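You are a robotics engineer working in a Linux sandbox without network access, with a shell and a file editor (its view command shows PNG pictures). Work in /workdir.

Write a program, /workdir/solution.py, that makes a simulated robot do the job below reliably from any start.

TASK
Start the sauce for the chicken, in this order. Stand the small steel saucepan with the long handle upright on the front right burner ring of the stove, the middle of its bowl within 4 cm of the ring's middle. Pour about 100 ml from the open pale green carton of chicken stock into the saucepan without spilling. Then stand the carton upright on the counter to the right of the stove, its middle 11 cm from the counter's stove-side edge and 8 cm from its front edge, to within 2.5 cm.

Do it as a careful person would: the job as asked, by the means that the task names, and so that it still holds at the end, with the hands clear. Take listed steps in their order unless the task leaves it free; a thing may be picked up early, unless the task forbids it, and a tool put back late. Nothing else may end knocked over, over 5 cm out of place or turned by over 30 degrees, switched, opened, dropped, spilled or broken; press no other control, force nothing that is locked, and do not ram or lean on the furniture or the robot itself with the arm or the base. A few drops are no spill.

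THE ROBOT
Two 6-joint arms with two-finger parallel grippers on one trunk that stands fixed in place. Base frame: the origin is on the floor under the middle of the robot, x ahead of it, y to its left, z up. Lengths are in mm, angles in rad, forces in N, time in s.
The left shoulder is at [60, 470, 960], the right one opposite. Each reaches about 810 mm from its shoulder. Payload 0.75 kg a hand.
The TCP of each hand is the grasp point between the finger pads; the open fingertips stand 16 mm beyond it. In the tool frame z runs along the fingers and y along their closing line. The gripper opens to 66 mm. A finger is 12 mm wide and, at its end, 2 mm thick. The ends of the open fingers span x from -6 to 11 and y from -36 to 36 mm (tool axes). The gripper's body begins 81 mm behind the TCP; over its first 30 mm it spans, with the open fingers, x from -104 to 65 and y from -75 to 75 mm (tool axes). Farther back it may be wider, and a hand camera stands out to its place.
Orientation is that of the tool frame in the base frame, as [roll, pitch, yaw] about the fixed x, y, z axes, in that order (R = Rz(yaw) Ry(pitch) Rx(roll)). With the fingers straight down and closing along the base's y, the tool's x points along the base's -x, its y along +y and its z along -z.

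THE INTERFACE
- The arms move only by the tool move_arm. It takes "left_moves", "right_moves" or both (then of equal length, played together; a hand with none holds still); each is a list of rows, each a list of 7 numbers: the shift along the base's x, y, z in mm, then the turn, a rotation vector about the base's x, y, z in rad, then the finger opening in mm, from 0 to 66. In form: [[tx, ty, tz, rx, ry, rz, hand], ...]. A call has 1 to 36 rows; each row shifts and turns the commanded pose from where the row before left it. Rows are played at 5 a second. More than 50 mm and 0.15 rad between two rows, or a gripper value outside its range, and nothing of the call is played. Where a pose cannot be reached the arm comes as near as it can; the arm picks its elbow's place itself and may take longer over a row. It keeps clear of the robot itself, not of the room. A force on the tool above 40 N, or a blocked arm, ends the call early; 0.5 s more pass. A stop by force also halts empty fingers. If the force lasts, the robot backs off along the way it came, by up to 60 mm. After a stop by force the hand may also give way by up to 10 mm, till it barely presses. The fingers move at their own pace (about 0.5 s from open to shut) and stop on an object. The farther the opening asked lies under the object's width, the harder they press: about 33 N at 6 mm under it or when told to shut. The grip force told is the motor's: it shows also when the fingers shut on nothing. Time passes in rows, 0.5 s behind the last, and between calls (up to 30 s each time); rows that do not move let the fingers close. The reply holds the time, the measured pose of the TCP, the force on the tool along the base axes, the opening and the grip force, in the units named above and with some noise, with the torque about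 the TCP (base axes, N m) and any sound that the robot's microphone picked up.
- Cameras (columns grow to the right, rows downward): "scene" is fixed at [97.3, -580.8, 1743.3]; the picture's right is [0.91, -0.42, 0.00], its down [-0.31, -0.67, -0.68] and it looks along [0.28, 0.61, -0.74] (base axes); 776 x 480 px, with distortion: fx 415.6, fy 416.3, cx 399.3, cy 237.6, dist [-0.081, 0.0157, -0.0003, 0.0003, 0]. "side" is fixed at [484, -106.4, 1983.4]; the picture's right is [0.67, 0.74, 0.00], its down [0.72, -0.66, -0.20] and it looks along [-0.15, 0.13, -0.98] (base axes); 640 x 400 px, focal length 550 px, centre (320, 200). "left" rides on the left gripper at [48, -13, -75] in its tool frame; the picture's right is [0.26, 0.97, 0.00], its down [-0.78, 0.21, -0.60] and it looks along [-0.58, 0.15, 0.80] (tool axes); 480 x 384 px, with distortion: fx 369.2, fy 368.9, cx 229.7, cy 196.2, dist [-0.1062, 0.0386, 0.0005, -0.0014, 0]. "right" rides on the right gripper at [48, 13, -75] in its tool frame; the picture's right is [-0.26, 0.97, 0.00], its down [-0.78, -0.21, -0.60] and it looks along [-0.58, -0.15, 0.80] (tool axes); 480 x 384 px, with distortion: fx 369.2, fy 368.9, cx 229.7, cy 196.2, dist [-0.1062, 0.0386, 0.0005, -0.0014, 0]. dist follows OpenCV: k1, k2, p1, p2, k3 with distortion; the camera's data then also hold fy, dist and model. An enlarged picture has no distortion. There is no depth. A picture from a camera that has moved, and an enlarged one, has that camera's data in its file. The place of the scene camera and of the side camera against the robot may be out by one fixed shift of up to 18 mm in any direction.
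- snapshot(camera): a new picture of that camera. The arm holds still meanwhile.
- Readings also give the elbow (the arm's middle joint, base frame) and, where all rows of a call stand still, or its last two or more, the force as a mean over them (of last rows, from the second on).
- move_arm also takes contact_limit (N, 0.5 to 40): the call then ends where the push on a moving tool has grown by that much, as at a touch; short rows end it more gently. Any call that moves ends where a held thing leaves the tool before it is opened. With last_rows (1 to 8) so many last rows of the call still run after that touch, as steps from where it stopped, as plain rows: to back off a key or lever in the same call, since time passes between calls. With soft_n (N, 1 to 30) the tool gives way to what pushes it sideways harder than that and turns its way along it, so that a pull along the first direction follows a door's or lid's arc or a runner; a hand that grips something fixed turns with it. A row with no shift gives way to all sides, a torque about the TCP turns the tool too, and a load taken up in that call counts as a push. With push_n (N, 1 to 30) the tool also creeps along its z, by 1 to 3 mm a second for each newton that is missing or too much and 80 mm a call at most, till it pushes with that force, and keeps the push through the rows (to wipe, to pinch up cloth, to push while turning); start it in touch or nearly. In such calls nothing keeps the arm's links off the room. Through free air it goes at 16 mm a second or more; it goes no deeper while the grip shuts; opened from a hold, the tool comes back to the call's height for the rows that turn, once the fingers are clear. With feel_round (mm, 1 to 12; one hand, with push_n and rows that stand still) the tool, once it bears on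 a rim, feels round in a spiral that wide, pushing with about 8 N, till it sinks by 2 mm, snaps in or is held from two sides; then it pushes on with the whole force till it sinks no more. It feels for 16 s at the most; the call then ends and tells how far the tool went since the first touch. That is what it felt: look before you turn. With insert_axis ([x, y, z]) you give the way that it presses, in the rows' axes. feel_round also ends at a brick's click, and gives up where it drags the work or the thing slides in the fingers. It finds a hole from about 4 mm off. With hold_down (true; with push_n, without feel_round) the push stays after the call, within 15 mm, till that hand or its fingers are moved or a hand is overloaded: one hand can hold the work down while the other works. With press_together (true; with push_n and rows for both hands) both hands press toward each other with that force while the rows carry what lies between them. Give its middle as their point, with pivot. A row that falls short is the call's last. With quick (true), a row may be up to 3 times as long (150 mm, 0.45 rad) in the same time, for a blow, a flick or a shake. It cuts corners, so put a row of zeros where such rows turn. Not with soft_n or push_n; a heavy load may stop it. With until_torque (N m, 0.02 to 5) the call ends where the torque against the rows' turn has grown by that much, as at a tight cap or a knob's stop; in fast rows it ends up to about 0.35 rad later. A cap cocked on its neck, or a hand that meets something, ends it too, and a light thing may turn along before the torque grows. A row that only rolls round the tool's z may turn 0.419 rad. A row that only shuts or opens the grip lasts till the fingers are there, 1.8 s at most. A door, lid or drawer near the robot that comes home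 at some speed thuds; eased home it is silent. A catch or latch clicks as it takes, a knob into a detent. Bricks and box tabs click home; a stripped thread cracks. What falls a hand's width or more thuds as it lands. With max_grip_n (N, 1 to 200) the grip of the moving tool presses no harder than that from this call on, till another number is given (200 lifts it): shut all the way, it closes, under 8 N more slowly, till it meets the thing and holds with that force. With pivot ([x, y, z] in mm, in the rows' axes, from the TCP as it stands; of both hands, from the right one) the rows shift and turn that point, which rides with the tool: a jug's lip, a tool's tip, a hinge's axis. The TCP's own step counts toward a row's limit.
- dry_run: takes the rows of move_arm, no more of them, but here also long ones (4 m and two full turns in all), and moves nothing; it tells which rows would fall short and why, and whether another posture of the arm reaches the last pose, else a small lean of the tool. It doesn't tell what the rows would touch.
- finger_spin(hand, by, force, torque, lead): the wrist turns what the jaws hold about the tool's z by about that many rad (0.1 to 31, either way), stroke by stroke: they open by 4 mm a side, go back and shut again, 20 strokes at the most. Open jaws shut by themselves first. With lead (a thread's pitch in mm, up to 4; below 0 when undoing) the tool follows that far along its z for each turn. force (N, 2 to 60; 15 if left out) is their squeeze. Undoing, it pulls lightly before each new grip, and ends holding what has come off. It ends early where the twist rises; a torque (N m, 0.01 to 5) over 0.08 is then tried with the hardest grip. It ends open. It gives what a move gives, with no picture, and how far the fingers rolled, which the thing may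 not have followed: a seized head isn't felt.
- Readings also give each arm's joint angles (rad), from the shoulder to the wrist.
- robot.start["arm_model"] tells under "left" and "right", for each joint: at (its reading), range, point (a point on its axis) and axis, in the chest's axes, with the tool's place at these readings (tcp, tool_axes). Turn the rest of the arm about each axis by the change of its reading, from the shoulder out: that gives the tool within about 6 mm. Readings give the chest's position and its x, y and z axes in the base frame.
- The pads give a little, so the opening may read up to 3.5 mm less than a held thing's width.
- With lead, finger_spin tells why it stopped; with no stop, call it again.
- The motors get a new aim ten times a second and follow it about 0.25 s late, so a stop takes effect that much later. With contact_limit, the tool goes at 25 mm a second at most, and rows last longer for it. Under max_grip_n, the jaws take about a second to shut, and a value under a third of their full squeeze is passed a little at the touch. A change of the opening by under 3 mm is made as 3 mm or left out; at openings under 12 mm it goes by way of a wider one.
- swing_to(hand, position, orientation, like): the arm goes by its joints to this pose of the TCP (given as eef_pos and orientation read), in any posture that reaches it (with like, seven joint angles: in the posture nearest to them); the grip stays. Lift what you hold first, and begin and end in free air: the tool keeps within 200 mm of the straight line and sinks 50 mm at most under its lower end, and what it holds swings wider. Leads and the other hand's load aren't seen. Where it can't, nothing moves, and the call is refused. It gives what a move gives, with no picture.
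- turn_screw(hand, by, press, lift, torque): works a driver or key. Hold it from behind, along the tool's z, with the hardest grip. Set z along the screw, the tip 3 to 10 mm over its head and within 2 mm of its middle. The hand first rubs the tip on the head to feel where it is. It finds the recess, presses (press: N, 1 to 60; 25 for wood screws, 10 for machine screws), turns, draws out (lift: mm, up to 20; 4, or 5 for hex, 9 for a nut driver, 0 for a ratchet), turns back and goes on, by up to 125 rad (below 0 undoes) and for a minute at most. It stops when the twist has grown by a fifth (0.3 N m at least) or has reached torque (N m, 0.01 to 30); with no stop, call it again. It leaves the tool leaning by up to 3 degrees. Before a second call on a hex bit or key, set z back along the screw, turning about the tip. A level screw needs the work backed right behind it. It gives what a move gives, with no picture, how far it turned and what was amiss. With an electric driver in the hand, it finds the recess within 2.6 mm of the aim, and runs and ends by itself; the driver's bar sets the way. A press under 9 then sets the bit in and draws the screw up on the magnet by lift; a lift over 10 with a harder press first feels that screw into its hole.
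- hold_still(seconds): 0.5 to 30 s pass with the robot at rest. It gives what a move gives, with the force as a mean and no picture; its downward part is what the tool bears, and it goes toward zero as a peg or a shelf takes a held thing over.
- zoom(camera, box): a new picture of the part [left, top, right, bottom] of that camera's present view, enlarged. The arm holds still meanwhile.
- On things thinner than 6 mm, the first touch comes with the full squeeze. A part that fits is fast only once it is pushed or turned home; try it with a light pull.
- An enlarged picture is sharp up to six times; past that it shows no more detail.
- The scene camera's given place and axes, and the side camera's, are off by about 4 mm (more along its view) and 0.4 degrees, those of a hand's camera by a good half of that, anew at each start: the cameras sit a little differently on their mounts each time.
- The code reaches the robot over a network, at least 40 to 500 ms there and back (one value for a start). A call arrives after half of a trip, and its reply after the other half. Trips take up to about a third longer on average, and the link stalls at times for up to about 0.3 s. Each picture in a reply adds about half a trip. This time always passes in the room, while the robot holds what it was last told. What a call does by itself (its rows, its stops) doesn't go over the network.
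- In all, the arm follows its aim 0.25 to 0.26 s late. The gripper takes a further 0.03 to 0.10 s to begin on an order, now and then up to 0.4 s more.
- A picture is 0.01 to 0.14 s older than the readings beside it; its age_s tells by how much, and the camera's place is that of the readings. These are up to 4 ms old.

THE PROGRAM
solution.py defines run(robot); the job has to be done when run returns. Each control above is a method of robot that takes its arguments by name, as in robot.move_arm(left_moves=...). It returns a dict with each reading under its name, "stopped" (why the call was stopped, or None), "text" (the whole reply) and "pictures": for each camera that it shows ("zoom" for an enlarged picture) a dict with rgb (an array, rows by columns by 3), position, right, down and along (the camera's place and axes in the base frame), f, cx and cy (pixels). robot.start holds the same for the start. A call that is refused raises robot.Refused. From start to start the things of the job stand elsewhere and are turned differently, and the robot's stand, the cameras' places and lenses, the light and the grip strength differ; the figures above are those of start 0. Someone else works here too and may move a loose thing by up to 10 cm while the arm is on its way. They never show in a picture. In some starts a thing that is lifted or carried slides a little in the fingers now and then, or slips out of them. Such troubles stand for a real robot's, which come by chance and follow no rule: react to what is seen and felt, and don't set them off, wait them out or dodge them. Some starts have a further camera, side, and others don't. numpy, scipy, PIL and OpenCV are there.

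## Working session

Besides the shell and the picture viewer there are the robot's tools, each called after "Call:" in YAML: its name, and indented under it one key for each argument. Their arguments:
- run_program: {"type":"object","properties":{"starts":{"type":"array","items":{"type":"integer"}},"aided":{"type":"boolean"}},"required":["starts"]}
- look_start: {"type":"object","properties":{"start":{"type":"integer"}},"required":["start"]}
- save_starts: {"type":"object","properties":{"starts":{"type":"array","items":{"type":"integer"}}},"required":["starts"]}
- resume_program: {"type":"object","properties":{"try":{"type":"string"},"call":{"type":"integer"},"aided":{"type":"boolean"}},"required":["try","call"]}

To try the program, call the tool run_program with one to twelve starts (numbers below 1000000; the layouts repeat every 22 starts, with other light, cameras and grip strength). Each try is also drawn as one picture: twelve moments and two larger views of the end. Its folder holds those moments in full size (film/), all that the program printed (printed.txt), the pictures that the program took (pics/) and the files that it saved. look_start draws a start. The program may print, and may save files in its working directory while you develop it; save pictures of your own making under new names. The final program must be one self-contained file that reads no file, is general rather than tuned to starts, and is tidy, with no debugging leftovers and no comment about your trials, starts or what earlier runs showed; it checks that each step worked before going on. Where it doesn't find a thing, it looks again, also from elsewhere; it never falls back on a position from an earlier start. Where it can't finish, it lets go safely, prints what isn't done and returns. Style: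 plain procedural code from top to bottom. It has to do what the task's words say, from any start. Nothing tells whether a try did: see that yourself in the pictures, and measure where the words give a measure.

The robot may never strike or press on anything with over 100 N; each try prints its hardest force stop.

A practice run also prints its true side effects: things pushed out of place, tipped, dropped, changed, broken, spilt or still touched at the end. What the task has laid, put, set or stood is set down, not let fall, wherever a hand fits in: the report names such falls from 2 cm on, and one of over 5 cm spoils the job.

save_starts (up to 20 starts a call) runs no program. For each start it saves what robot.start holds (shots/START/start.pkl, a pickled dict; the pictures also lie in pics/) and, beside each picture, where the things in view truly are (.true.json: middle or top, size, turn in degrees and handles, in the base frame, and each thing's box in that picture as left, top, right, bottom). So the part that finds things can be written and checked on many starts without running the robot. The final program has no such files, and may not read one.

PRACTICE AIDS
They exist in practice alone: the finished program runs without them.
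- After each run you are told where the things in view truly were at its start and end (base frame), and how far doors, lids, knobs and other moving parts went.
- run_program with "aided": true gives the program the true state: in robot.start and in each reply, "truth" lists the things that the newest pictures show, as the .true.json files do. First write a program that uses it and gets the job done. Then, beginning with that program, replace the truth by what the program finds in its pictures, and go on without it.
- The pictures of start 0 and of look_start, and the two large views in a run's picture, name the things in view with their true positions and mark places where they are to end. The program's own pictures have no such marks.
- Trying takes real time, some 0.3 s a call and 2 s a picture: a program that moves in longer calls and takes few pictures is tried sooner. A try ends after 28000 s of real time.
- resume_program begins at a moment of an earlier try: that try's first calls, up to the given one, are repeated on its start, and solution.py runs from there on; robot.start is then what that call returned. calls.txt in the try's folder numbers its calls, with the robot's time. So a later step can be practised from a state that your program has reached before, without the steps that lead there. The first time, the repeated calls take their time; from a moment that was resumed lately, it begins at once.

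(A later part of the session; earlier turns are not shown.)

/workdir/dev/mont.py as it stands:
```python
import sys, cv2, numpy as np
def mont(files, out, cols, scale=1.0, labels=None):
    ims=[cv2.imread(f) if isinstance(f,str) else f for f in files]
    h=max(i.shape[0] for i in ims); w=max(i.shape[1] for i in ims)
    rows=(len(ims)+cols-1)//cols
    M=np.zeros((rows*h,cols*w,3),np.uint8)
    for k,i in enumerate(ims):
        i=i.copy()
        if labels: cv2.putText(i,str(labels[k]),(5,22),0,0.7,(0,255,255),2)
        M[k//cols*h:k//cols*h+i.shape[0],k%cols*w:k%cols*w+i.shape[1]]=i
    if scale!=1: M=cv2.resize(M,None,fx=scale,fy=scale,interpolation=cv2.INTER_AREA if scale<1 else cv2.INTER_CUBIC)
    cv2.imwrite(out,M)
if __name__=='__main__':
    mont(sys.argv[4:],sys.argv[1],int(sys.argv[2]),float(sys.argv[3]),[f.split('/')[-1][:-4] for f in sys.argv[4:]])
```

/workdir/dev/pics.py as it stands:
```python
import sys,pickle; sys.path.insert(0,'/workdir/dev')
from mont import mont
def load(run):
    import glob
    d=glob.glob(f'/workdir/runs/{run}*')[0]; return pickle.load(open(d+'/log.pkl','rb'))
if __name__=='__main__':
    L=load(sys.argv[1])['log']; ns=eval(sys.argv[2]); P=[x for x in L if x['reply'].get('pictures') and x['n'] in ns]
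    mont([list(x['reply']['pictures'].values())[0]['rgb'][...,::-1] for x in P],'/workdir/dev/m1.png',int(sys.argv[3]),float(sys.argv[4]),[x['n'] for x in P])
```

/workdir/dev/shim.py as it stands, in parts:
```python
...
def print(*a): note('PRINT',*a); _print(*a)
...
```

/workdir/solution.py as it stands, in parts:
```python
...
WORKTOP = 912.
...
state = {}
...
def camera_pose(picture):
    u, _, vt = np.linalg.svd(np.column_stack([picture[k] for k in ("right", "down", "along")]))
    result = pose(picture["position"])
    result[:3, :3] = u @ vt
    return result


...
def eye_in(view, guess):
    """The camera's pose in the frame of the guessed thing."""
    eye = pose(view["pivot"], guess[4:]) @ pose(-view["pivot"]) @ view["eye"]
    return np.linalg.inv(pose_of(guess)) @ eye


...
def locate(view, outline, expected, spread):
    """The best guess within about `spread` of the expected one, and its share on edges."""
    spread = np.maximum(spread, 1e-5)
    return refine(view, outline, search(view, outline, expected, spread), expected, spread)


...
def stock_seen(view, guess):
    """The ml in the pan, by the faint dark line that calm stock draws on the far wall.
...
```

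```bash
cd /workdir; grep -n "^def \|^[A-Z_]* =" solution.py | head -150; sed -n '/^def stock_seen/,/^def /p' solution.py; cat src/p7*.py | head -220
```

```text
13:DEG = np.pi / 180
17:SHOULDER = {"left": np.array([60., 470., 960.]), "right": np.array([60., -470., 960.])}
19:JOINT_LOW = np.array([-3.05, -1.81, 0.30, -3.05, -1.83, -3.05])
20:JOINT_HIGH = np.array([3.05, 1.22, 3.10, 3.05, 2.19, 3.05])
21:OPEN = 66.
24:FINGER_BALLS = np.array([(2, s * y, z, r) for s in (-1, 1)
26:PALM_BALLS = np.array([(0, -55, -98, 21), (0, 55, -98, 21), (0, -28, -110, 27), (0, 28, -110, 27),
36:HANDLE_GRIP = 125.
44:WORKTOP = 912.
45:RINGS = ((0, 0, 103.5), (0, 0, 62), (0, 367, 83.5), (0, 367, 49.5), (262, 386, 73.5),
47:COUNTER_CORNER = np.array([-160., -200.])
50:CARTON_PLACE = COUNTER_CORNER + (80, -110)
52:LIFT = 27.
53:PATIENCE = 1600.      # s; no step is begun later than this
57:WORKTOP_BLOCK = np.array([(200, 0, 375, 2000, 0, -900, 0)])
58:KEEP_OUT = np.array([
82:def unit(v):
87:def wrap(angle):
91:def pose(place=(0, 0, 0), turn=(0, 0, 0)):
99:def turn(vector):
103:def standing(x, y, yaw, z=WORKTOP):
107:def on_stove(place, yaw=0.):
112:def apart(a, b):
116:def yaw_of(where):
120:def apply(where, points):
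124:def step_between(a, b):
129:def stepped(where, shift, spin):
133:def line_of_poses(a, b, mm=25., rad=0.1):
140:def through(poses, mm=25., rad=0.1):
146:def tool_pose(hand, q):
152:def joints_for(hand, tool, near=None):
171:def joints_along(hand, path, q=None):
188:def ease(qs):
193:def placed_balls(where, balls):
197:def arm_balls(hand, q):
205:def handle_height(along):
209:def handle_balls():
213:def pan_balls():
218:def carton_balls():
223:def pan_blocks(pan):
228:def carton_blocks(carton):
233:def surroundings(but=(), worktop=True):
248:def clearance(balls, obstacles):
262:def arm_clearance(hand, qs, obstacles):
266:def load_clearance(places, balls, obstacles):
272:def tool_now(hand):
278:def joints_now(hand):
283:def opening_now(hand):
287:def play(hand, steps):
297:def move(hand, poses, mm=25., rad=0.1):
316:def follow(hand, tool, mm, rad):
322:def settle(hand, tool, within=1.5, tries=3):
333:def set_grip(hand, opening):
339:def home_joints(heading=0., roll=0.):
343:def travel(hand, goal):
366:def draw_back():
374:def camera_pose(picture):
381:def project(view, points):
392:def sample(image, pixels):
400:def finger_hull(side, opening):
406:def as_view(camera, picture):
421:def look(camera, points=None):
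440:def guess_of(where, error=(0, 0, 0)):
444:def pose_of(guess):
448:def eye_in(view, guess):
454:def as_read(guess, offset):
459:def drawn(view, guesses, points):
468:def direction_field(view, thin):
484:def agreement(view, outline, guesses, blur, every=1):
498:def search(view, outline, expected, spread, count=2500):
514:def trace(view, pixels, reach, thin):
535:def refine(view, outline, guess, expected, spread):
556:def locate(view, outline, expected, spread):
562:def likely_places(view, outline, cue, middle, half, yaws, count):
580:def line(a, b, n):
584:def arc(radius, height, n, middle=0., half=3.1):
589:def ring_outline(eye):
593:def rim_outline(eye):
597:def handle_outline(eye):
603:def pan_outline(eye):
607:def carton_outline(eye):
624:def top_outline(eye):
635:def finger_outline(eye):
648:def plan_view(hand, target, headings, slopes, distances, obstacles=()):
667:def handle_approaches():
684:def carton_approaches():
696:def pouring_grip():
700:def tilted_carton(tilt):
708:def pouring_goals(pan):
725:def standing_goals(place, costs, rise):
731:def way_between(start, end, turned, lead, bow):
741:def plan_move(name, starts, approaches, goals, hands=("right",), q=None):
777:def both_ways_round(carton):
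781:def plan_pan_to_ring():
799:def plan_pouring(carton, goals):
804:def plan_carton_to_stage(goals):
818:def plan_carton_to_place(starts, approaches, rise, q=None):
825:def spread_in(view, yaw=0.):
832:def box(where, half, height):
837:def brightness(view, guesses, points):
843:def no_cue(view, guesses):
847:def bare_steel(view, guesses):
854:def dark_mouth(view, guesses):
863:def fit_stove(camera, guess):
870:def fit_pan(camera, guess):
882:def fit_carton(camera, guess):
888:def lookouts(target):
901:def find(name):
935:def take_bearings():
956:def calibrate_right_camera():
969:def line_up(plan):
989:def take(plan):
1017:def load_now():
1022:def tilt_now():
1026:def holding():
1030:def held_view():
1037:def print_marks(view):
1049:def slide_seen(view):
1068:def check_grip():
1084:def carry(places, mm=10., rad=0.06, exactly=False):
1098:def set_down():
1117:def let_go():
1131:def shift_thing(plan, what):
1141:def capacity(tilt):
1149:def look_into_pan(plan):
1167:def watch_pan(seen):
1177:def floor_tint(view, guess):
1192:def covered_share(tint, dry):
1198:def stock_seen(view, guess):
1216:def hold(seconds):
1225:def tilt_on(spot, ml):
1234:def measure_fill(spot, seen):
1256:def note_poured():
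1263:def pour(spot, seen):
1292:def right_carton(spot):
1301:def pour_stock(plan):
1322:def begin(robot):
1333:def steps_left():
1346:def look_round():
1356:def do_step(step):
1374:def run(robot):
def stock_seen(view, guess):
    """The ml in the pan, by the faint dark line that calm stock draws on the far wall.

    Without a line, or with the bolder and lower one that ripples draw, it gives None.
    """
    eye, heights = eye_in(view, guess)[:3, 3], np.arange(4, 26, 0.2)
    far = np.arctan2(-eye[1], -eye[0])
    wall = np.array([arc(WALL_RADIUS - 1.1, z, 160, far, 0.8) for z in heights])
    colours = sample(view["image"], drawn(view, guess, wall.reshape(-1, 3))[0].reshape(-1, 160, 2))
    light = np.log(colours[..., 1] + 10)
    tint = (colours[..., 1] - colours[..., 2]) / (colours.sum(-1) + 150)
    dip = np.minimum(light[:-14], light[14:]) - light[7:-7]
    drop = (tint[:-14] - tint[14:]) * (tint[:-14] > 0.11)
    bold = gaussian_filter1d((np.clip(dip / 0.06, 0, 1) + np.clip(drop / 0.2, 0, 1)).mean(1), 2)
    depth = heights[7:-7][bold.argmax()] + MENISCUS - FLOOR_HEIGHT
    return depth * ML_PER_MM if 0.1 < bold.max() < 0.32 and 3 < depth < 11 else None


def hold(seconds):
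# ---------------------------------------------------------------- pouring

def capacity(tilt):
    """The ml that stay in the carton at a tilt."""
    heights = np.linspace(0, CAVITY[2], 100)
    surface = LIP_DEPTH * np.sin(tilt) + max(CAVITY[2] * np.cos(tilt), SPOUT_TOP * np.cos(tilt))
    depths = np.clip((surface - heights * np.cos(tilt)) / np.sin(tilt), 0, CAVITY[1])
    return depths.mean() * CAVITY[0] * CAVITY[2] / 1000


def look_into_pan(plan):
    """Bring the left camera over the pan, clear of the pouring; gives the rim's place."""
    balls = np.vstack([arm_balls("right", q) for q in plan["qs"][::2]])
    swept = np.array([(x, y, 0, 0, r, z - r, z + r) for x, y, z, r in balls])
    busy = [(np.eye(4), swept)] + [carton_blocks(place) for place in plan["ending"]]
    for aside, least in ((85, 0.62), (60, 0.55), (110, 0.48)):
        headings = yaw_of(plan["ending"][0]) / DEG - aside + np.array([0, 20, -20, 40])
        q = plan_view("left", apply(state["pan"], Z * 45), headings, (54, 48, 60),
                      (350, 400, 460, 520), busy)
        if q is not None:
            travel("left", q)
            view = look("left")
            seen, share = locate(view, rim_outline, guess_of(state["pan"]), spread_in(view))
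            if share > least and apart(pose_of(seen), state["pan"]) < 32:
                return seen
    raise Trouble("the left hand does not see the pan where it was")


def watch_pan(seen):
    """A close picture of the pan from the left hand, and the rim's place in it."""
    view = look("left", apply(pose_of(seen), np.vstack([arc(100, PAN_HEIGHT, 12), arc(90, 0, 12)])))
    guess, share = locate(view, rim_outline, seen, [3, 3, 2, 0, 0.01, 0.01, 0.005])
    moved = eye_in(view, guess) @ np.linalg.inv(eye_in(view, seen))
    if share < 0.4 or np.linalg.norm(moved[:3, 3]) > 18:
        raise Trouble("the pan is not where it was")
    return view, guess


def floor_tint(view, guess):
    """The yellowness at points of the pan's floor; not a number where the floor is hidden."""
    xs, ys = np.meshgrid(*[np.linspace(-FLOOR_RADIUS, FLOOR_RADIUS, 61)] * 2)
    points = np.column_stack([xs.ravel(), ys.ravel(), np.full(xs.size, FLOOR_HEIGHT + 2)])
    eye = eye_in(view, guess)[:3, 3]
    at_rim = points + (eye - points) * (PAN_HEIGHT - points[:, 2:]) / (eye[2] - points[:, 2:])
    pixels = drawn(view, guess, points)[0]
    seen = ((np.hypot(*points.T[:2]) < FLOOR_RADIUS) & (np.hypot(*at_rim.T[:2]) < WALL_RADIUS - 4)
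            & (sample(view["free"], pixels) > 0.99))
    if seen.mean() < 0.1:
        raise Trouble("the pan's floor is not to be seen")
    _, green, blue = np.log(sample(view["image"], pixels) + 15).T
    return np.where(seen, green - blue, np.nan).reshape(xs.shape)


def covered_share(tint, dry):
    """The share of the floor that is now clearly yellower than what it mirrored when dry."""
    wet = np.clip(cv2.dilate(np.nan_to_num(dry), np.ones((5, 5))) + 0.2, 0.42, 0.54)
    return (tint > wet)[np.isfinite(tint)].mean()


def stock_seen(view, guess):
    """The ml in the pan, by the faint dark line that calm stock draws on the far wall.

    Without a line, or with the bolder and lower one that ripples draw, it gives None.
    """
    eye, heights = eye_in(view, guess)[:3, 3], np.arange(4, 26, 0.2)
    far = np.arctan2(-eye[1], -eye[0])
    wall = np.array([arc(WALL_RADIUS - 1.1, z, 160, far, 0.8) for z in heights])
    colours = sample(view["image"], drawn(view, guess, wall.reshape(-1, 3))[0].reshape(-1, 160, 2))
    light = np.log(colours[..., 1] + 10)
    tint = (colours[..., 1] - colours[..., 2]) / (colours.sum(-1) + 150)
    dip = np.minimum(light[:-14], light[14:]) - light[7:-7]
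    drop = (tint[:-14] - tint[14:]) * (tint[:-14] > 0.11)
    bold = gaussian_filter1d((np.clip(dip / 0.06, 0, 1) + np.clip(drop / 0.2, 0, 1)).mean(1), 2)
    depth = heights[7:-7][bold.argmax()] + MENISCUS - FLOOR_HEIGHT
    return depth * ML_PER_MM if 0.1 < bold.max() < 0.32 and 3 < depth < 11 else None


def hold(seconds):
    """Let time pass with the carton held still: the aim is lowered as the soft arm creeps up."""
    until, rise = state["reading"]["t"] + seconds - 0.5, 0.8
    while state["reading"]["t"] < until:
        before = tool_now("right")[2, 3]
        play("right", [(-5 * rise * Z, np.zeros(3)), *np.zeros((6, 2, 3))])
        rise = np.clip(tool_now("right")[2, 3] - before, 0, 1.2)


def tilt_on(spot, ml):
    """Tilt so much further that about so many ml leave the carton."""
    tilts = tilt_now() + np.linspace(0, 4 * DEG, 21)
    tilt = np.interp(ml, [capacity(tilts[0]) - capacity(t) for t in tilts], tilts)
    if tilt > 120 * DEG:
        raise Trouble("the carton is empty")
    carry([spot @ tilted_carton(tilt)], mm=8., rad=0.02)


def measure_fill(spot, seen):
    """Tilt in small steps until stock covers the pan's floor; gives how full the carton was.

    What has run out shows in how much of the floor is wet, both at once and after it has spread.
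    """
    dry, fills = floor_tint(*watch_pan(seen)), []
    for _ in range(60):
        tilt_on(spot, capacity(tilt_now()) / 18)
        hold(2)
        splash, kept = covered_share(floor_tint(*watch_pan(seen)), dry), capacity(tilt_now())
        if splash < 0.03:
            fills = []
            continue
        hold(20)
        pool = covered_share(floor_tint(*watch_pan(seen)), dry)
        state["poured"] = FLOOR_ML * (splash + pool) / 2
        fills.append(min(kept, capacity(tilt_now())) + state["poured"])
        if pool > POOLED:
            return np.mean(fills[-2:])
    raise Trouble("no stock comes out of the carton")


def note_poured():
    """Reckon from the tilt what has left the carton; gives the ml that are still missing."""
    gone = state["fill"] - capacity(tilt_now())
    state["poured"] = max(state["poured"], gone)
    return WANTED_ML - gone


def pour(spot, seen):
    """Tilt in ever smaller steps until the wanted amount has left the carton.

    The reckoning starts anew if it runs ahead of the pool in the pan. Towards the end the stock
    is left to calm, and the reckoning is averaged with its level.
    """
    watch_pan(seen)
    carry([spot @ tilted_carton(tilt * DEG) for tilt in range(0, 45, 4)])
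    if state["fill"] is None:
        state["fill"] = measure_fill(spot, seen)
    missing, measures = note_poured(), 1
    for _ in range(50):
        if missing < 6:
            return
        nearly = missing < 46
        tilt_on(spot, np.clip(missing / 2, 5, 24))
        hold(20 if nearly else 4)
        view, guess = watch_pan(seen)
        tint, level = floor_tint(view, guess), stock_seen(view, guess)
        if note_poured() < 30 and covered_share(tint, np.zeros_like(tint)) < POOLED:
            state.update(fill=capacity(tilt_now()) + 20, poured=20)
        elif nearly and level:
            measures += 1
            error = np.clip(level - state["poured"], -26, 26) / measures
            state.update(fill=state["fill"] + error, poured=state["poured"] + error)
        missing = note_poured()
    raise Trouble("the carton does not tilt far enough")


def right_carton(spot):
    """Tilt the carton back along the way it came, and let its lip drip off over the pan."""
    for end, seconds in ((55 * DEG, 4), (0, 2)):
        if tilt_now() > end:
            tilts = np.arange(end, tilt_now(), 4 * DEG)[::-1]
            carry([spot @ tilted_carton(tilt) for tilt in tilts], mm=8., rad=0.04)
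            hold(seconds)


def pour_stock(plan):
    """Pour while the left hand watches the pan, then stand the carton in its place."""
    spot = plan["ending"][0] @ np.linalg.inv(tilted_carton(0))
    seen = look_into_pan(plan)
    take(plan)
    carry(plan["way"])
    try:
        pour(spot, seen)
    finally:
        if holding():
            right_carton(spot)
            onward = None
            if state["poured"] > ENOUGH_ML:
                onward = plan_carton_to_place([load_now()], [(0, [state["load"]["grip"]])], 100,
                                              joints_now("right"))
            carry(onward["way"] if onward else plan["way"][::-1], exactly=True)
    let_go()
```

View /workdir/dev/m1.png

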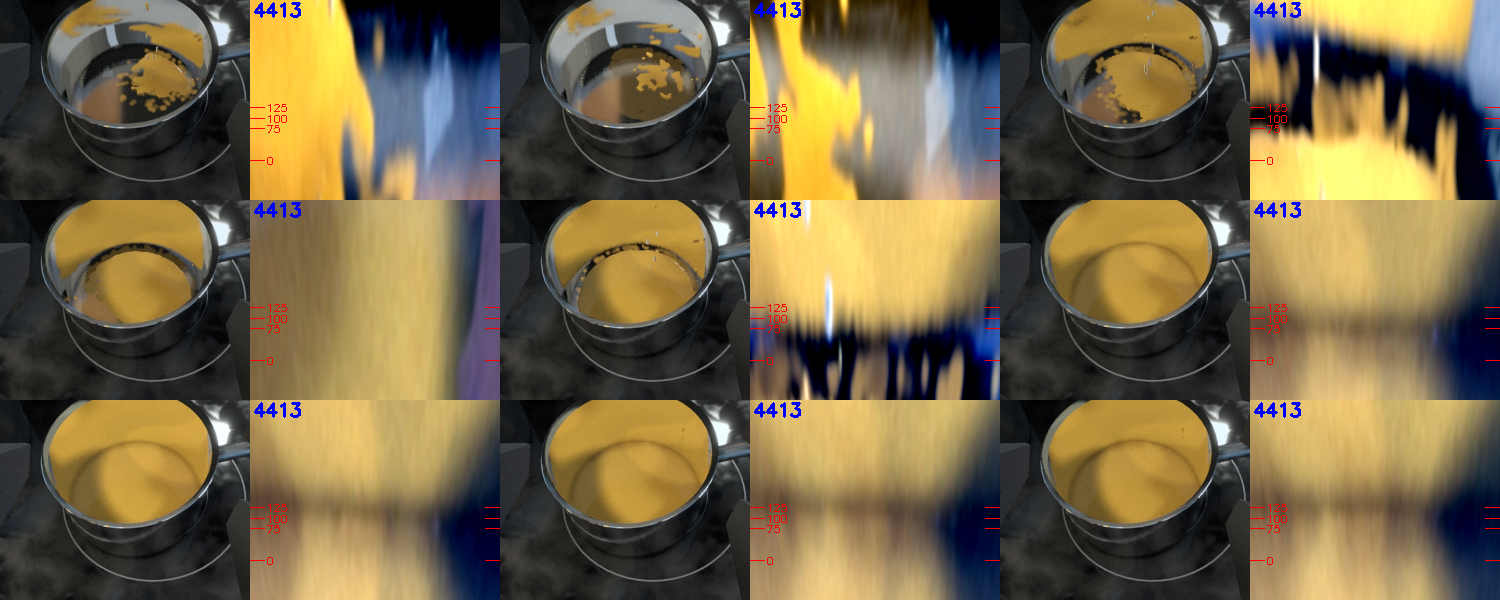

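```bash
cd /workdir; ls runs/029_start4413/pics | grep png | sort -n | tail -40 | tr '\n' ' '; echo; sed -n '325,456p' runs/029_start4413/calls.txt | tr '\n' ';' | cut -c1-3500; echo; sed -n '/^def look(/,/^def guess_of/p;/^def eye_in/,/^def direction_field/p;/^def refine/,/^def likely/p;/^def rim_outline/,/^def handle_outline/p' solution.py; ls runs/029_start4413
```

```text
364_zoom.png 366_right.png 378_zoom.png 380_right.png 392_zoom.png 394_right.png 406_zoom.png 408_right.png 419_zoom.png 421_right.png 424_right.png 426_right.png 428_right.png 430_right.png 432_right.png 436_right.png 438_right.png 440_right.png 442_right.png 444_right.png 446_right.png 448_right.png 451_right.png 454_right.png 456_right.png 458_right.png 460_right.png 462_right.png 464_right.png 466_right.png 468_right.png 492_zoom.png 493_zoom.png 494_zoom.png 495_zoom.png 496_zoom.png 497_zoom.png 498_zoom.png 499_zoom.png 500_zoom.png 
325 431.2 s zoom;326 432.8 s move_arm;327 432.9 s snapshot;328 435.1 s move_arm;329 437.1 s move_arm;330 439.2 s move_arm;331 441.2 s move_arm;332 443.2 s move_arm;333 445.3 s move_arm;334 447.3 s move_arm;335 449.3 s move_arm;336 451.4 s move_arm;337 453.4 s move_arm;338 453.5 s zoom;339 455.2 s move_arm;340 455.3 s snapshot;341 457.4 s move_arm;342 459.5 s move_arm;343 461.5 s move_arm;344 463.5 s move_arm;345 465.6 s move_arm;346 467.6 s move_arm;347 469.6 s move_arm;348 471.7 s move_arm;349 473.7 s move_arm;350 475.7 s move_arm;351 475.9 s zoom;352 477.5 s move_arm;353 477.6 s snapshot;354 479.8 s move_arm;355 481.8 s move_arm;356 483.8 s move_arm;357 485.9 s move_arm;358 487.9 s move_arm;359 489.9 s move_arm;360 491.9 s move_arm;361 494.0 s move_arm;362 496.0 s move_arm;363 498.1 s move_arm;364 498.2 s zoom;365 499.9 s move_arm;366 500.0 s snapshot;367 502.2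 s move_arm;368 504.2 s move_arm;369 506.3 s move_arm;370 508.3 s move_arm;371 510.4 s move_arm;372 512.4 s move_arm;373 514.4 s move_arm;374 516.4 s move_arm;375 518.5 s move_arm;376 520.5 s move_arm;377 520.6 s zoom;378 522.6 s move_arm;379 522.7 s snapshot;380 524.5 s move_arm;381 524.6 s snapshot;382 526.2 s move_arm;383 526.3 s snapshot;384 528.0 s move_arm;385 528.1 s snapshot;386 529.7 s move_arm;387 529.8 s snapshot;388 531.2 s move_arm;389 531.3 s snapshot;390 533.5 s move_arm;391 535.5 s move_arm;392 536.9 s move_arm;393 537.0 s snapshot;394 538.6 s move_arm;395 538.8 s snapshot;396 540.3 s move_arm;397 540.4 s snapshot;398 542.0 s move_arm;399 542.1 s snapshot;400 543.7 s move_arm;401 543.8 s snapshot;402 545.4 s move_arm;403 545.5 s snapshot;404 546.9 s move_arm;405 547.0 s snapshot;406 549.1 s move_arm;407 550.8 s move_arm;408 550.9 s snapshot;409 552.5 s move_arm;410 552.6 s snapshot;411 554.1 s move_arm;412 554.3 s snapshot;413 555.9 s move_arm;414 556.0 s snapshot;415 557.6 s move_arm;416 557.7 s snapshot;417 559.2 s move_arm;418 559.4 s snapshot;419 560.9 s move_arm;420 561.0 s snapshot;421 562.6 s move_arm;422 562.7 s snapshot;423 563.7 s move_arm;424 563.8 s snapshot;425 564.8 s move_arm;426 565.6 s move_arm;427 566.5 s move_arm;428 567.4 s move_arm;429 568.2 s move_arm;430 569.0 s move_arm;431 569.8 s move_arm;432 570.7 s move_arm;433 571.5 s move_arm;434 572.3 s move_arm;435 573.2 s move_arm;436 574.0 s move_arm;437 574.8 s move_arm;438 575.9 s move_arm;439 577.3 s move_arm;440 578.8 s move_arm;441 580.4 s move_arm;442 581.6 s move_arm;443 586.8 s move_arm;444 587.8 s move_arm;445 592.8 s move_arm;446 593.9 s move_arm;447 594.0 s zoom;448 594.7 s zoom;449 596.3 s zoom;450 597.6 s zoom;451 598.9 s zoom;452 600.2 s zoom;453 601.3 s zoom;454 603.5 s zoom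;455 604.1 s zoom;

def look(camera, points=None):
    """A new picture; with points, an enlarged one of the part that holds them."""
    robot = state["robot"]
    if points is not None:
        whole = robot.start["pictures"][camera]
        eye = camera_pose(whole) if camera == "scene" else tool_now(camera) @ state["mount"][camera]
        pixels = project(dict(whole, eye=eye @ state["correction"][camera]), points)
        size = whole["rgb"].shape[1::-1]
        low, high = np.clip(pixels.min(0), 0, size), np.clip(pixels.max(0), 0, size)
        if (high - low).min() > 20:
            reply = robot.zoom(camera=camera, box=[int(v) for v in (*low, *high)])
            return as_view(camera, reply["pictures"]["zoom"])
    return as_view(camera, robot.snapshot(camera=camera)["pictures"][camera])


# ---------------------------------------------------------------- fitting outlines to pictures
# A guess has seven numbers: an upright thing's place and yaw, and the turn by which the camera
# (for a hand's camera, the whole hand) is off its reading.

def guess_of(where, error=(0, 0, 0)):
def eye_in(view, guess):
    """The camera's pose in the frame of the guessed thing."""
    eye = pose(view["pivot"], guess[4:]) @ pose(-view["pivot"]) @ view["eye"]
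    return np.linalg.inv(pose_of(guess)) @ eye


def as_read(guess, offset):
    """The reading at which the hand truly has the pose `offset` in the guessed thing's frame."""
    return stepped(pose_of(guess) @ offset, np.zeros(3), -guess[4:])


def drawn(view, guesses, points):
    """The pixels of a thing's points for each guess."""
    guesses = np.atleast_2d(guesses)
    undo = Rotation.from_rotvec(-guesses[:, 4:])
    axes = (undo * Rotation.from_rotvec(guesses[:, 3:4] * Z)).as_matrix()
    origin = undo.apply(guesses[:, :3] - view["pivot"]) + view["pivot"]
    return project(view, points @ axes.transpose(0, 2, 1) + origin[:, None])


def direction_field(view, thin):
def refine(view, outline, guess, expected, spread):
    """Lay an outline exactly on the edges near it; also gives the share of it that lies on one."""
    for reach in (4, 3, 2):
        curves = outline(eye_in(view, guess)[:3, 3])
        traced = [trace(view, drawn(view, guess, curve)[0], reach, outline is ring_outline)
                  for curve in curves]
        found, normal, weight, in_view = map(np.concatenate, zip(*traced))

        def gaps(guess):
            return ((drawn(view, guess, np.vstack(curves))[0] - found) * normal).sum(1)

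        for scale in (reach / 2, reach / 3):
            trust = 0.5 * weight / np.hypot(1, gaps(guess) / scale)
            guess = least_squares(lambda g: np.r_[trust * gaps(g), (g - expected) / spread], guess,
                                  x_scale=spread, max_nfev=4).x
    (u, v), edges = normal.T, sample(direction_field(view, outline is ring_outline), found)
    along = edges[:, 0] * (v * v - u * u) - edges[:, 1] * 2 * u * v
    on_edge = (np.abs(gaps(guess)) < 1.3) & (along > 0.35)
    return guess, on_edge.sum() / max(in_view.sum(), 0.4 * len(in_view))


def locate(view, outline, expected, spread):
    """The best guess within about `spread` of the expected one, and its share on edges."""
    spread = np.maximum(spread, 1e-5)
    return refine(view, outline, search(view, outline, expected, spread), expected, spread)


def likely_places(view, outline, cue, middle, half, yaws, count):
def rim_outline(eye):
    return [arc(PAN_RADIUS, PAN_HEIGHT, 90), arc(WALL_RADIUS, WALL_TOP, 90)]


def handle_outline(eye):
calls.txt
film
film.png
pics
printed.txt
solution.py
```

```bash
cd /workdir; export OMP_NUM_THREADS=1; ls runs/029_start4413/pics | grep "left.png" | sort -n | tr '\n' ' '; echo; cat > dev/t90.py <<'E'
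exec(open('/workdir/dev/lib.py').read())
import os,json
d=sys.argv[1]; px,py,yaw=map(float,sys.argv[2:5]); y=np.radians(yaw)
def load(f):
    p=json.load(open(f)); rgb=cv2.imread(f[:-4]+'png')[...,::-1].copy(); p['rgb']=rgb
    v=dict(p,camera='left',eye=camera_pose(p),image=cv2.GaussianBlur(rgb.astype(np.float32),(0,0),0.8),free=np.ones(rgb.shape[:2],np.float32)); v['pivot']=v['eye'][:3,3]
    return v
num=lambda f:int(os.path.basename(f).split('_')[0])
js=sorted(glob.glob(d+'/pics/*_zoom.json'),key=num)
sc=np.array(json.load(open(d+'/pics/000_scene.json'))['position'])
js=[f for f in js if np.linalg.norm(np.array(json.load(open(f))['position'])-sc)>50]
P=[np.array(json.load(open(f))['position']) for f in js]; mid=np.median(P,0); js=[f for f,q in zip(js,P) if np.linalg.norm(q-mid)<30]
wide=[f for f in sorted(glob.glob(d+'/pics/*_left.json'),key=num) if num(f)<num(js[0])][-1]
print(wide, js[0]); v=load(wide)
state.setdefault('correction',{})
g0=np.r_[px-84*np.cos(y),py-84*np.sin(y),WORKTOP,y,0,0,0]
seen,sh=locate(v,rim_outline,g0,np.array([8,8,6,0,.06,.06,.06])); print('seen',np.round(seen,3),sh, np.round(eye_in(v,seen)[:3,3]))
for f in js[:2]+js[-4:]:
    v=load(f)
    for k in range(3):
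        g,sh=locate(v,rim_outline,seen,np.array([3,3,2,0,.01,.01,.005])*(1,3,6)[k])
        ml=stock_seen(v,g); print(os.path.basename(f),k,f'{sh:.2f}',np.round(eye_in(v,g)[:3,3],1),ml and round(ml))
E
timeout 200 python3 dev/t90.py runs/029_start4413 500 -62 -164; sed -n '/^def plan_view/,/^def handle_appr/p;/^def spread_in/,/^def box/p' solution.py; sed -n 28,56p solution.py
```

```text
000_left.png 158_left.png 
runs/029_start4413/pics/158_left.json runs/029_start4413/pics/207_zoom.json
seen [577.23 -11.48 936.13  -2.86   0.12  -0.02  -0.06] 0.9 [  12. -181.  298.]
207_zoom.json 0 0.95 [  12.1 -179.5  298.4] None
207_zoom.json 1 0.95 [  12.3 -180.3  297.3] None
207_zoom.json 2 0.95 [  12.3 -180.5  297. ] None
221_zoom.json 0 0.97 [  12.  -179.6  298.2] None
221_zoom.json 1 0.97 [  12.  -180.1  297.4] None
221_zoom.json 2 0.98 [  12.  -180.3  297.2] None
378_zoom.json 0 0.95 [  12.3 -179.1  297.3] 64
378_zoom.json 1 0.95 [  12.4 -179.7  296.3] 73
378_zoom.json 2 0.95 [  12.3 -179.9  296. ] 73
392_zoom.json 0 0.95 [  12.3 -179.1  297.3] 88
392_zoom.json 1 0.96 [  12.3 -179.7  296.3] 98
392_zoom.json 2 0.96 [  12.3 -179.9  296.1] 98
406_zoom.json 0 0.96 [  12.  -178.9  297.2] 107
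406_zoom.json 1 0.96 [  12.1 -179.6  296.3] 113
406_zoom.json 2 0.96 [  12.  -179.7  296.1] 116
419_zoom.json 0 0.96 [  12.2 -179.   297.3] 116
419_zoom.json 1 0.97 [  12.3 -179.6  296.5] 122
419_zoom.json 2 0.97 [  12.3 -179.7  296.3] 126
def plan_view(hand, target, headings, slopes, distances, obstacles=()):
    """A posture from which the hand's camera looks at a point; earlier choices are preferred."""
    obstacles = surroundings() + list(obstacles)
    above_fingers = turn(np.cross(unit((0.03, -0.12, 1)), Z)) @ np.linalg.inv(state["mount"][hand])
    options = []
    for choice in itertools.product(*map(enumerate, (headings, slopes, distances))):
        ranks, (heading, slope, distance) = zip(*choice)
        sight = pose(target, Z * heading * DEG) @ turn(Y * (90 + slope) * DEG) @ pose(-Z * distance)
        for roll in np.arange(-3, 4) * 0.5:
            q = joints_for(hand, sight @ turn(Z * (roll - np.pi / 2)) @ above_fingers)
            if q is not None:
                cost = 0.3 * sum(ranks) + 0.15 * abs(roll) + 6 * max(0, 0.25 - ease(q[None]))
                options.append((cost, q))
    for _, q in sorted(options, key=lambda option: option[0]):
        if arm_clearance(hand, [q], obstacles) > 30:
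            return q
    return None


def handle_approaches():
def spread_in(view, yaw=0.):
    """How far a guess may be off; a hand's camera is less sure of its pose than the fixed one."""
    if view["camera"] == "scene":
        return np.array([4, 4, 2, yaw, 0.001, 0.001, 0.001])
    return np.array([9, 9, 7, yaw, 0.04, 0.04, 0.02])


def box(where, half, height):
                       (-45, 0, -125, 22), (0, 0, -155, 40), (0, 0, -205, 48)])

# The saucepan: origin under the middle of its bowl, x along the handle.
PAN_RADIUS, PAN_HEIGHT, HANDLE_END, HANDLE_RADIUS = 77., 85., 243., 7.5
WALL_RADIUS, WALL_TOP = 71.6, 82.2
FLOOR_RADIUS, FLOOR_HEIGHT = 60., 5.8
FLOOR_ML, POOLED = 44., 0.7      # what just wets the whole floor; the share that counts as a pool
ML_PER_MM, MENISCUS = 15.5, 0.3      # of depth; how far under the level its line is seen
HANDLE_GRIP = 125.

# The carton: origin under its middle, x along its wide faces, which the fingers hold.
CARTON_HALF, CARTON_HEIGHT = np.array([45., 29.]), 165.
SPOUT_TOP, SPOUT_RADIUS, SPOUT_OUTSIDE, SPOUT_FLANGE = 177., 11., 12.5, 16.
CAVITY, LIP_DEPTH = np.array([88., 56., 163.]), 20.5

# The stove: origin in the middle of the front right ring, x to the back, y to the left.
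WORKTOP = 912.
RINGS = ((0, 0, 103.5), (0, 0, 62), (0, 367, 83.5), (0, 367, 49.5), (262, 386, 73.5),
         (262, 386, 43.5))
COUNTER_CORNER = np.array([-160., -200.])

# The job. Things are carried LIFT above the worktop, and gripped anew at their stages.
CARTON_PLACE = COUNTER_CORNER + (80, -110)
WANTED_ML, ENOUGH_ML = 100., 82.
LIFT = 27.
PATIENCE = 1600.      # s; no step is begun later than this
PAN_STAGE, CARTON_STAGE = np.array([-92., 185.]), COUNTER_CORNER + (60, -62)

# Room to keep clear of, round the stove: middle x, y, half sizes x, y, rounding, low, high.
```

```bash
cd /workdir; export OMP_NUM_THREADS=1; (timeout 250 python3 dev/t74.py 028; cp dev/m1.png dev/m028.png); for s in 2201 2202 2203 2204 2205 2206 2207 2208 2209 2230; do timeout 60 python3 dev/t74.py 027_start$s & done; wait; for d in runs/028* runs/027*; do echo $d $(tail -1 $d/printed.txt | cut -c1-80); done
```

```text
028_start2210 368_zoom.json rim 0.75 ml 101
028_start2232 374_zoom.json rim 0.74 ml 104
028_start3310 414_zoom.json rim 0.76 ml 110
028_start3332 401_zoom.json rim 0.79 ml None
027_start2203 468_zoom.json rim 0.82 ml 110
027_start2207 389_zoom.json rim 0.93 ml 101
027_start2206 400_zoom.json rim 0.95 ml 95
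027_start2208 394_zoom.json rim 0.97 ml 91
027_start2202 392_zoom.json rim 0.94 ml 98
027_start2201 435_zoom.json rim 0.92 ml 101
027_start2204 469_zoom.json rim 0.94 ml 104
027_start2230 417_zoom.json rim 0.93 ml 91
027_start2209 353_zoom.json rim 0.94 ml 95
027_start2205 400_zoom.json rim 0.91 ml 113
runs/028_start2210 Done: about 98 ml are in the pan.
runs/028_start2232 Done: about 94 ml are in the pan.
runs/028_start3310 Done: about 110 ml are in the pan.
runs/028_start3332 Done: about 104 ml are in the pan.
runs/027_start2201 Done: about 98 ml are in the pan.
runs/027_start2202 Done: about 95 ml are in the pan.
runs/027_start2203 Done: about 99 ml are in the pan.
runs/027_start2204 Done: about 100 ml are in the pan.
runs/027_start2205 Done: about 103 ml are in the pan.
runs/027_start2206 Done: about 95 ml are in the pan.
runs/027_start2207 Done: about 97 ml are in the pan.
runs/027_start2208 Done: about 95 ml are in the pan.
runs/027_start2209 Done: about 97 ml are in the pan.
runs/027_start2210
runs/027_start2230 Done: about 95 ml are in the pan.
runs/027_start2232 Trouble: the pan is not where it was.
```

View /workdir/dev/m028.png

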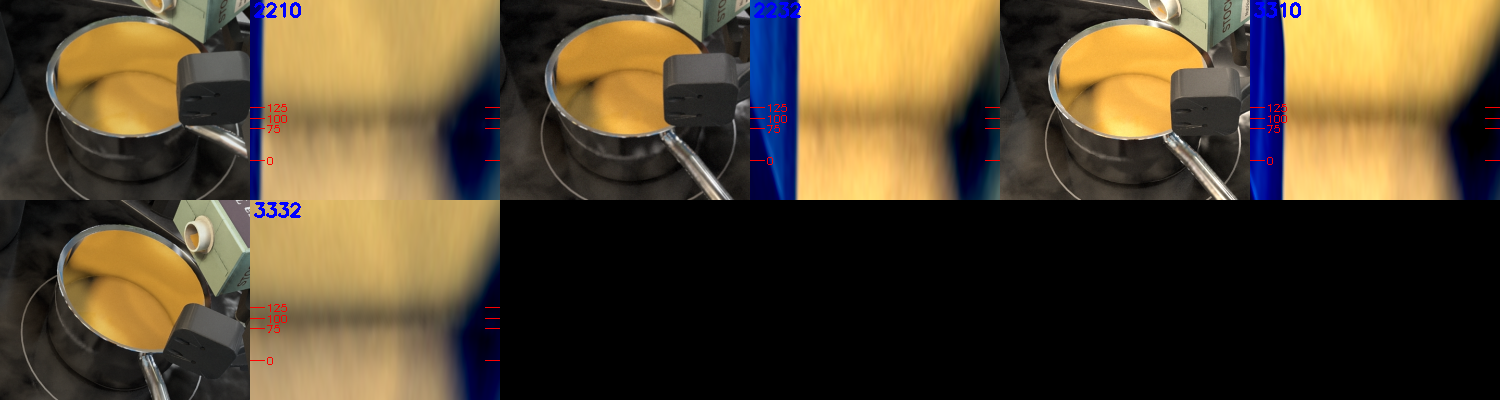

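View /workdir/runs/029_start4401/film.png

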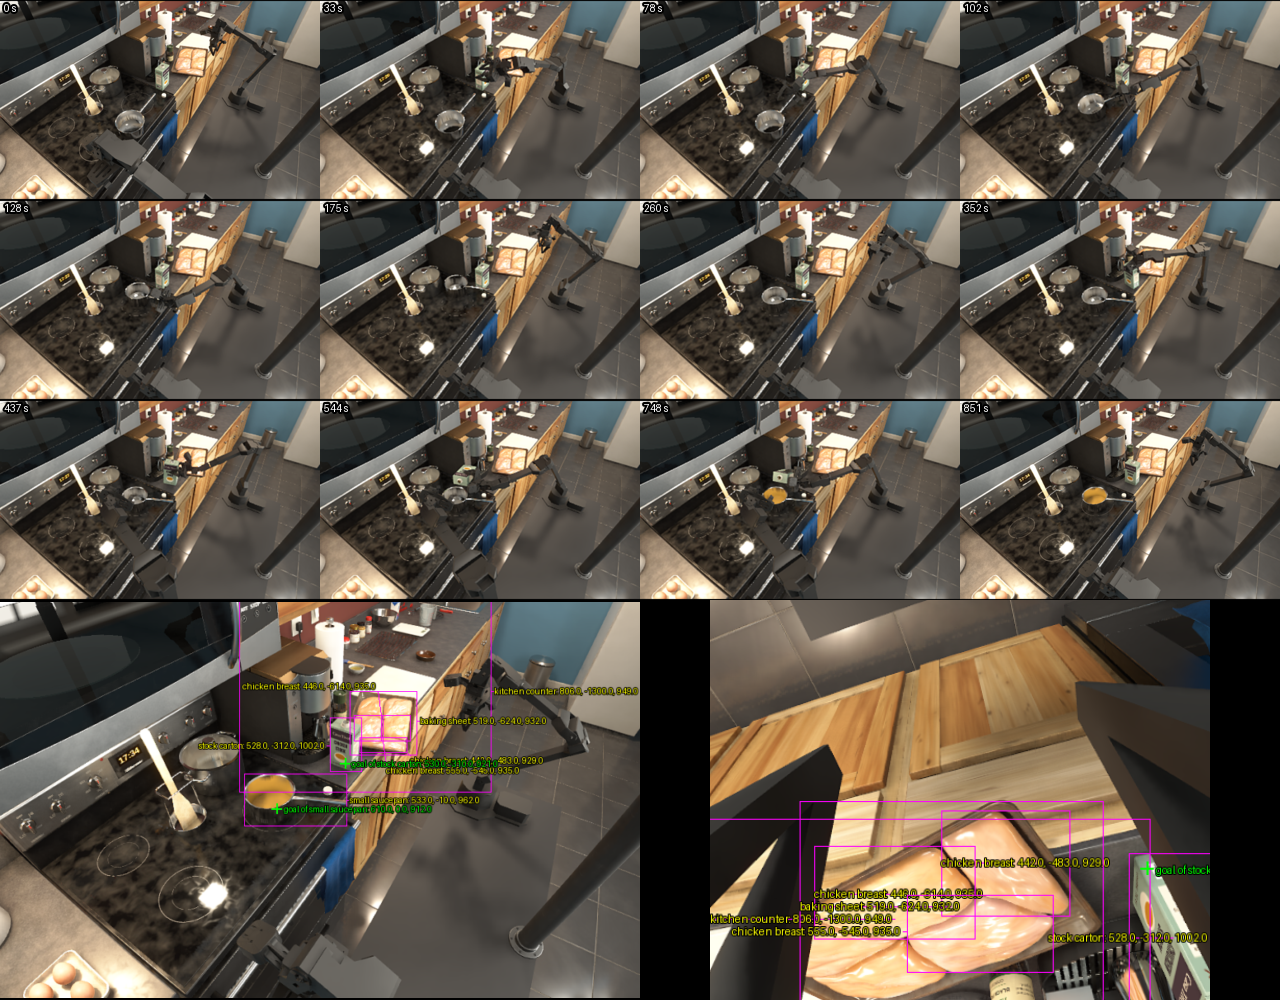

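View /workdir/runs/029_start4405/film.png

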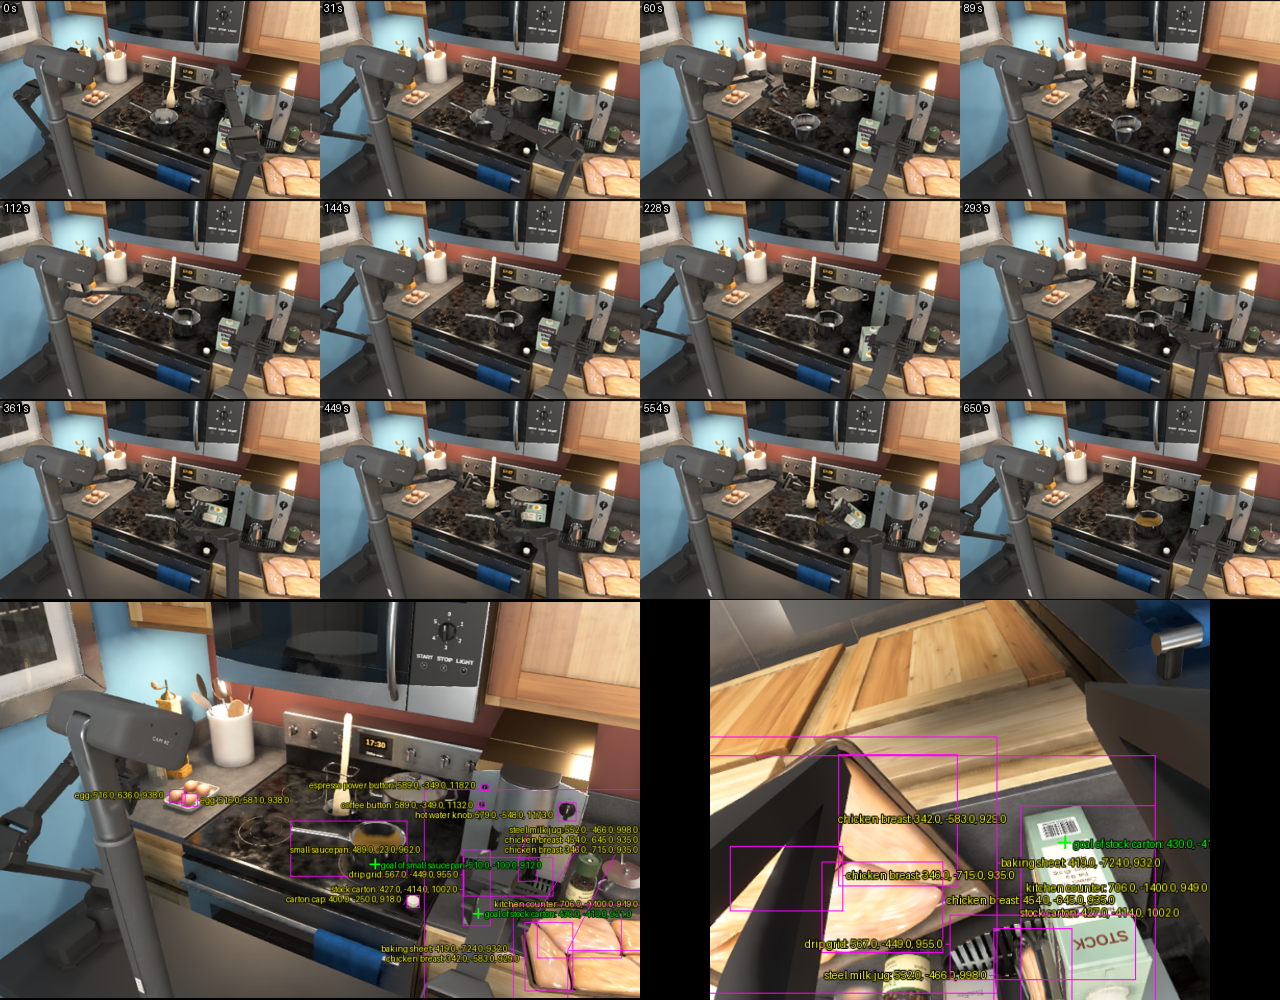

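View /workdir/runs/029_start4403/film.png

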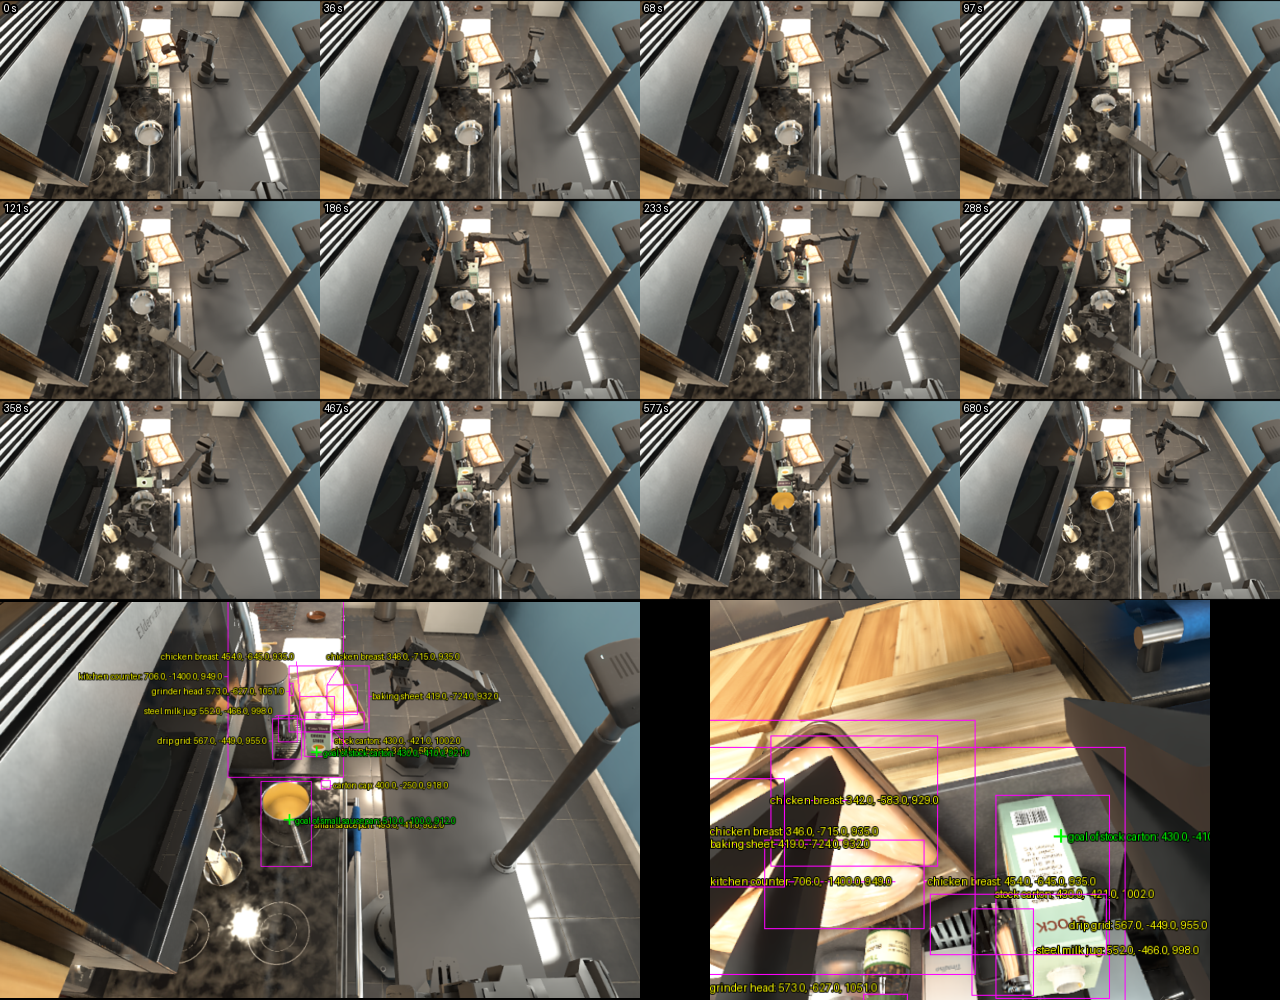

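```bash
cd /workdir; diff solution.py runs/029_start4419/solution.py && echo "same as tested"; grep -n "open(\|pickle\|truth\|imwrite\|np.save\|np.load\|DEBUG\|TODO" solution.py; grep -n "print(" solution.py; sed -n 1,12p solution.py; sed -n '/^def begin/,$p' solution.py; cat runs/028*/printed.txt
```

```text
same as tested
1384:            print(f"Trouble: {trouble}.")
1390:        print("Not done:", "; ".join(steps_left()))
1392:        print(f"Done: about {state['poured']:.0f} ml are in the pan.")
"""Saucepan onto the front right ring, 100 ml of stock into it, carton onto the counter.

Lengths are in mm, angles in rad. Poses are 4 x 4 matrices in the robot's base frame.
"""
import itertools

import cv2
import numpy as np
from scipy.ndimage import gaussian_filter1d
from scipy.optimize import least_squares
from scipy.spatial.transform import Rotation

def begin(robot):
    pictures = robot.start["pictures"]
    state.clear()
    state.update(robot=robot, reading=robot.start, stove=None, pan=None, carton=None, load=None,
                 fill=None, poured=0., troubles=0, moves=dict(pan=0, carton=0),
                 grip=dict.fromkeys(SHOULDER, OPEN), rise=dict.fromkeys(SHOULDER, 0),
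                 correction={camera: np.eye(4) for camera in pictures})
    state["mount"] = {hand: np.linalg.inv(tool_now(hand)) @ camera_pose(pictures[hand])
                      for hand in SHOULDER}


def steps_left():
    """What is still to do, by the latest look; a second go and a filled pan get more leeway."""
    def placed(name, place, strict, lenient):
        settled = state["moves"][name] > 1 or (name == "pan" and state["poured"])
        within = lenient if settled else strict
        return state[name] is not None and apart(state[name], on_stove(place)) < within

    done = {"stand the pan on the ring": placed("pan", (0, 0), 26, 32),
            "pour the stock": state["poured"] > ENOUGH_ML,
            "stand the carton in its place": placed("carton", CARTON_PLACE, 14, 18)}
    return [step for step in done if not done[step]]


def look_round():
    draw_back()
    if state["stove"] is None:
        find("stove")
        take_bearings()
    for name in ("pan", "carton"):
        find(name)
        draw_back()


def do_step(step):
    goals = pouring_goals(state["pan"])
    if step == "stand the pan on the ring" or (step == "pour the stock" and not goals):
        shift_thing(plan_pan_to_ring(), "the pan to the ring")
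        state["moves"]["pan"] += 1
    elif step == "pour the stock":
        plan = plan_pouring(state["carton"], goals)
        if plan and (plan["cost"] < 3 or apart(state["carton"], on_stove(CARTON_STAGE)) < 25):
            pour_stock(plan)
            state["moves"]["carton"] = 1
        else:
            shift_thing(plan_carton_to_stage(goals), "the carton for pouring")
    else:
        plan = plan_carton_to_place(both_ways_round(state["carton"]), carton_approaches(), 55)
        shift_thing(plan, "the carton to its place")
        state["moves"]["carton"] += 1


def run(robot):
    begin(robot)
    calibrate_right_camera()
    for _ in range(24):
        try:
            look_round()
            if not steps_left() or state["reading"]["t"] - robot.start["t"] > PATIENCE:
                break
            do_step(steps_left()[0])
        except (Trouble, robot.Refused) as trouble:
            print(f"Trouble: {trouble}.")
            let_go()
            state["troubles"] += 1
            if state["troubles"] == 14:
                break
    if steps_left():
        print("Not done:", "; ".join(steps_left()))
    else:
        print(f"Done: about {state['poured']:.0f} ml are in the pan.")
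Trouble: the fingers did not close on the pan.
Done: about 98 ml are in the pan.
Done: about 94 ml are in the pan.
Done: about 110 ml are in the pan.
Done: about 104 ml are in the pan.
```

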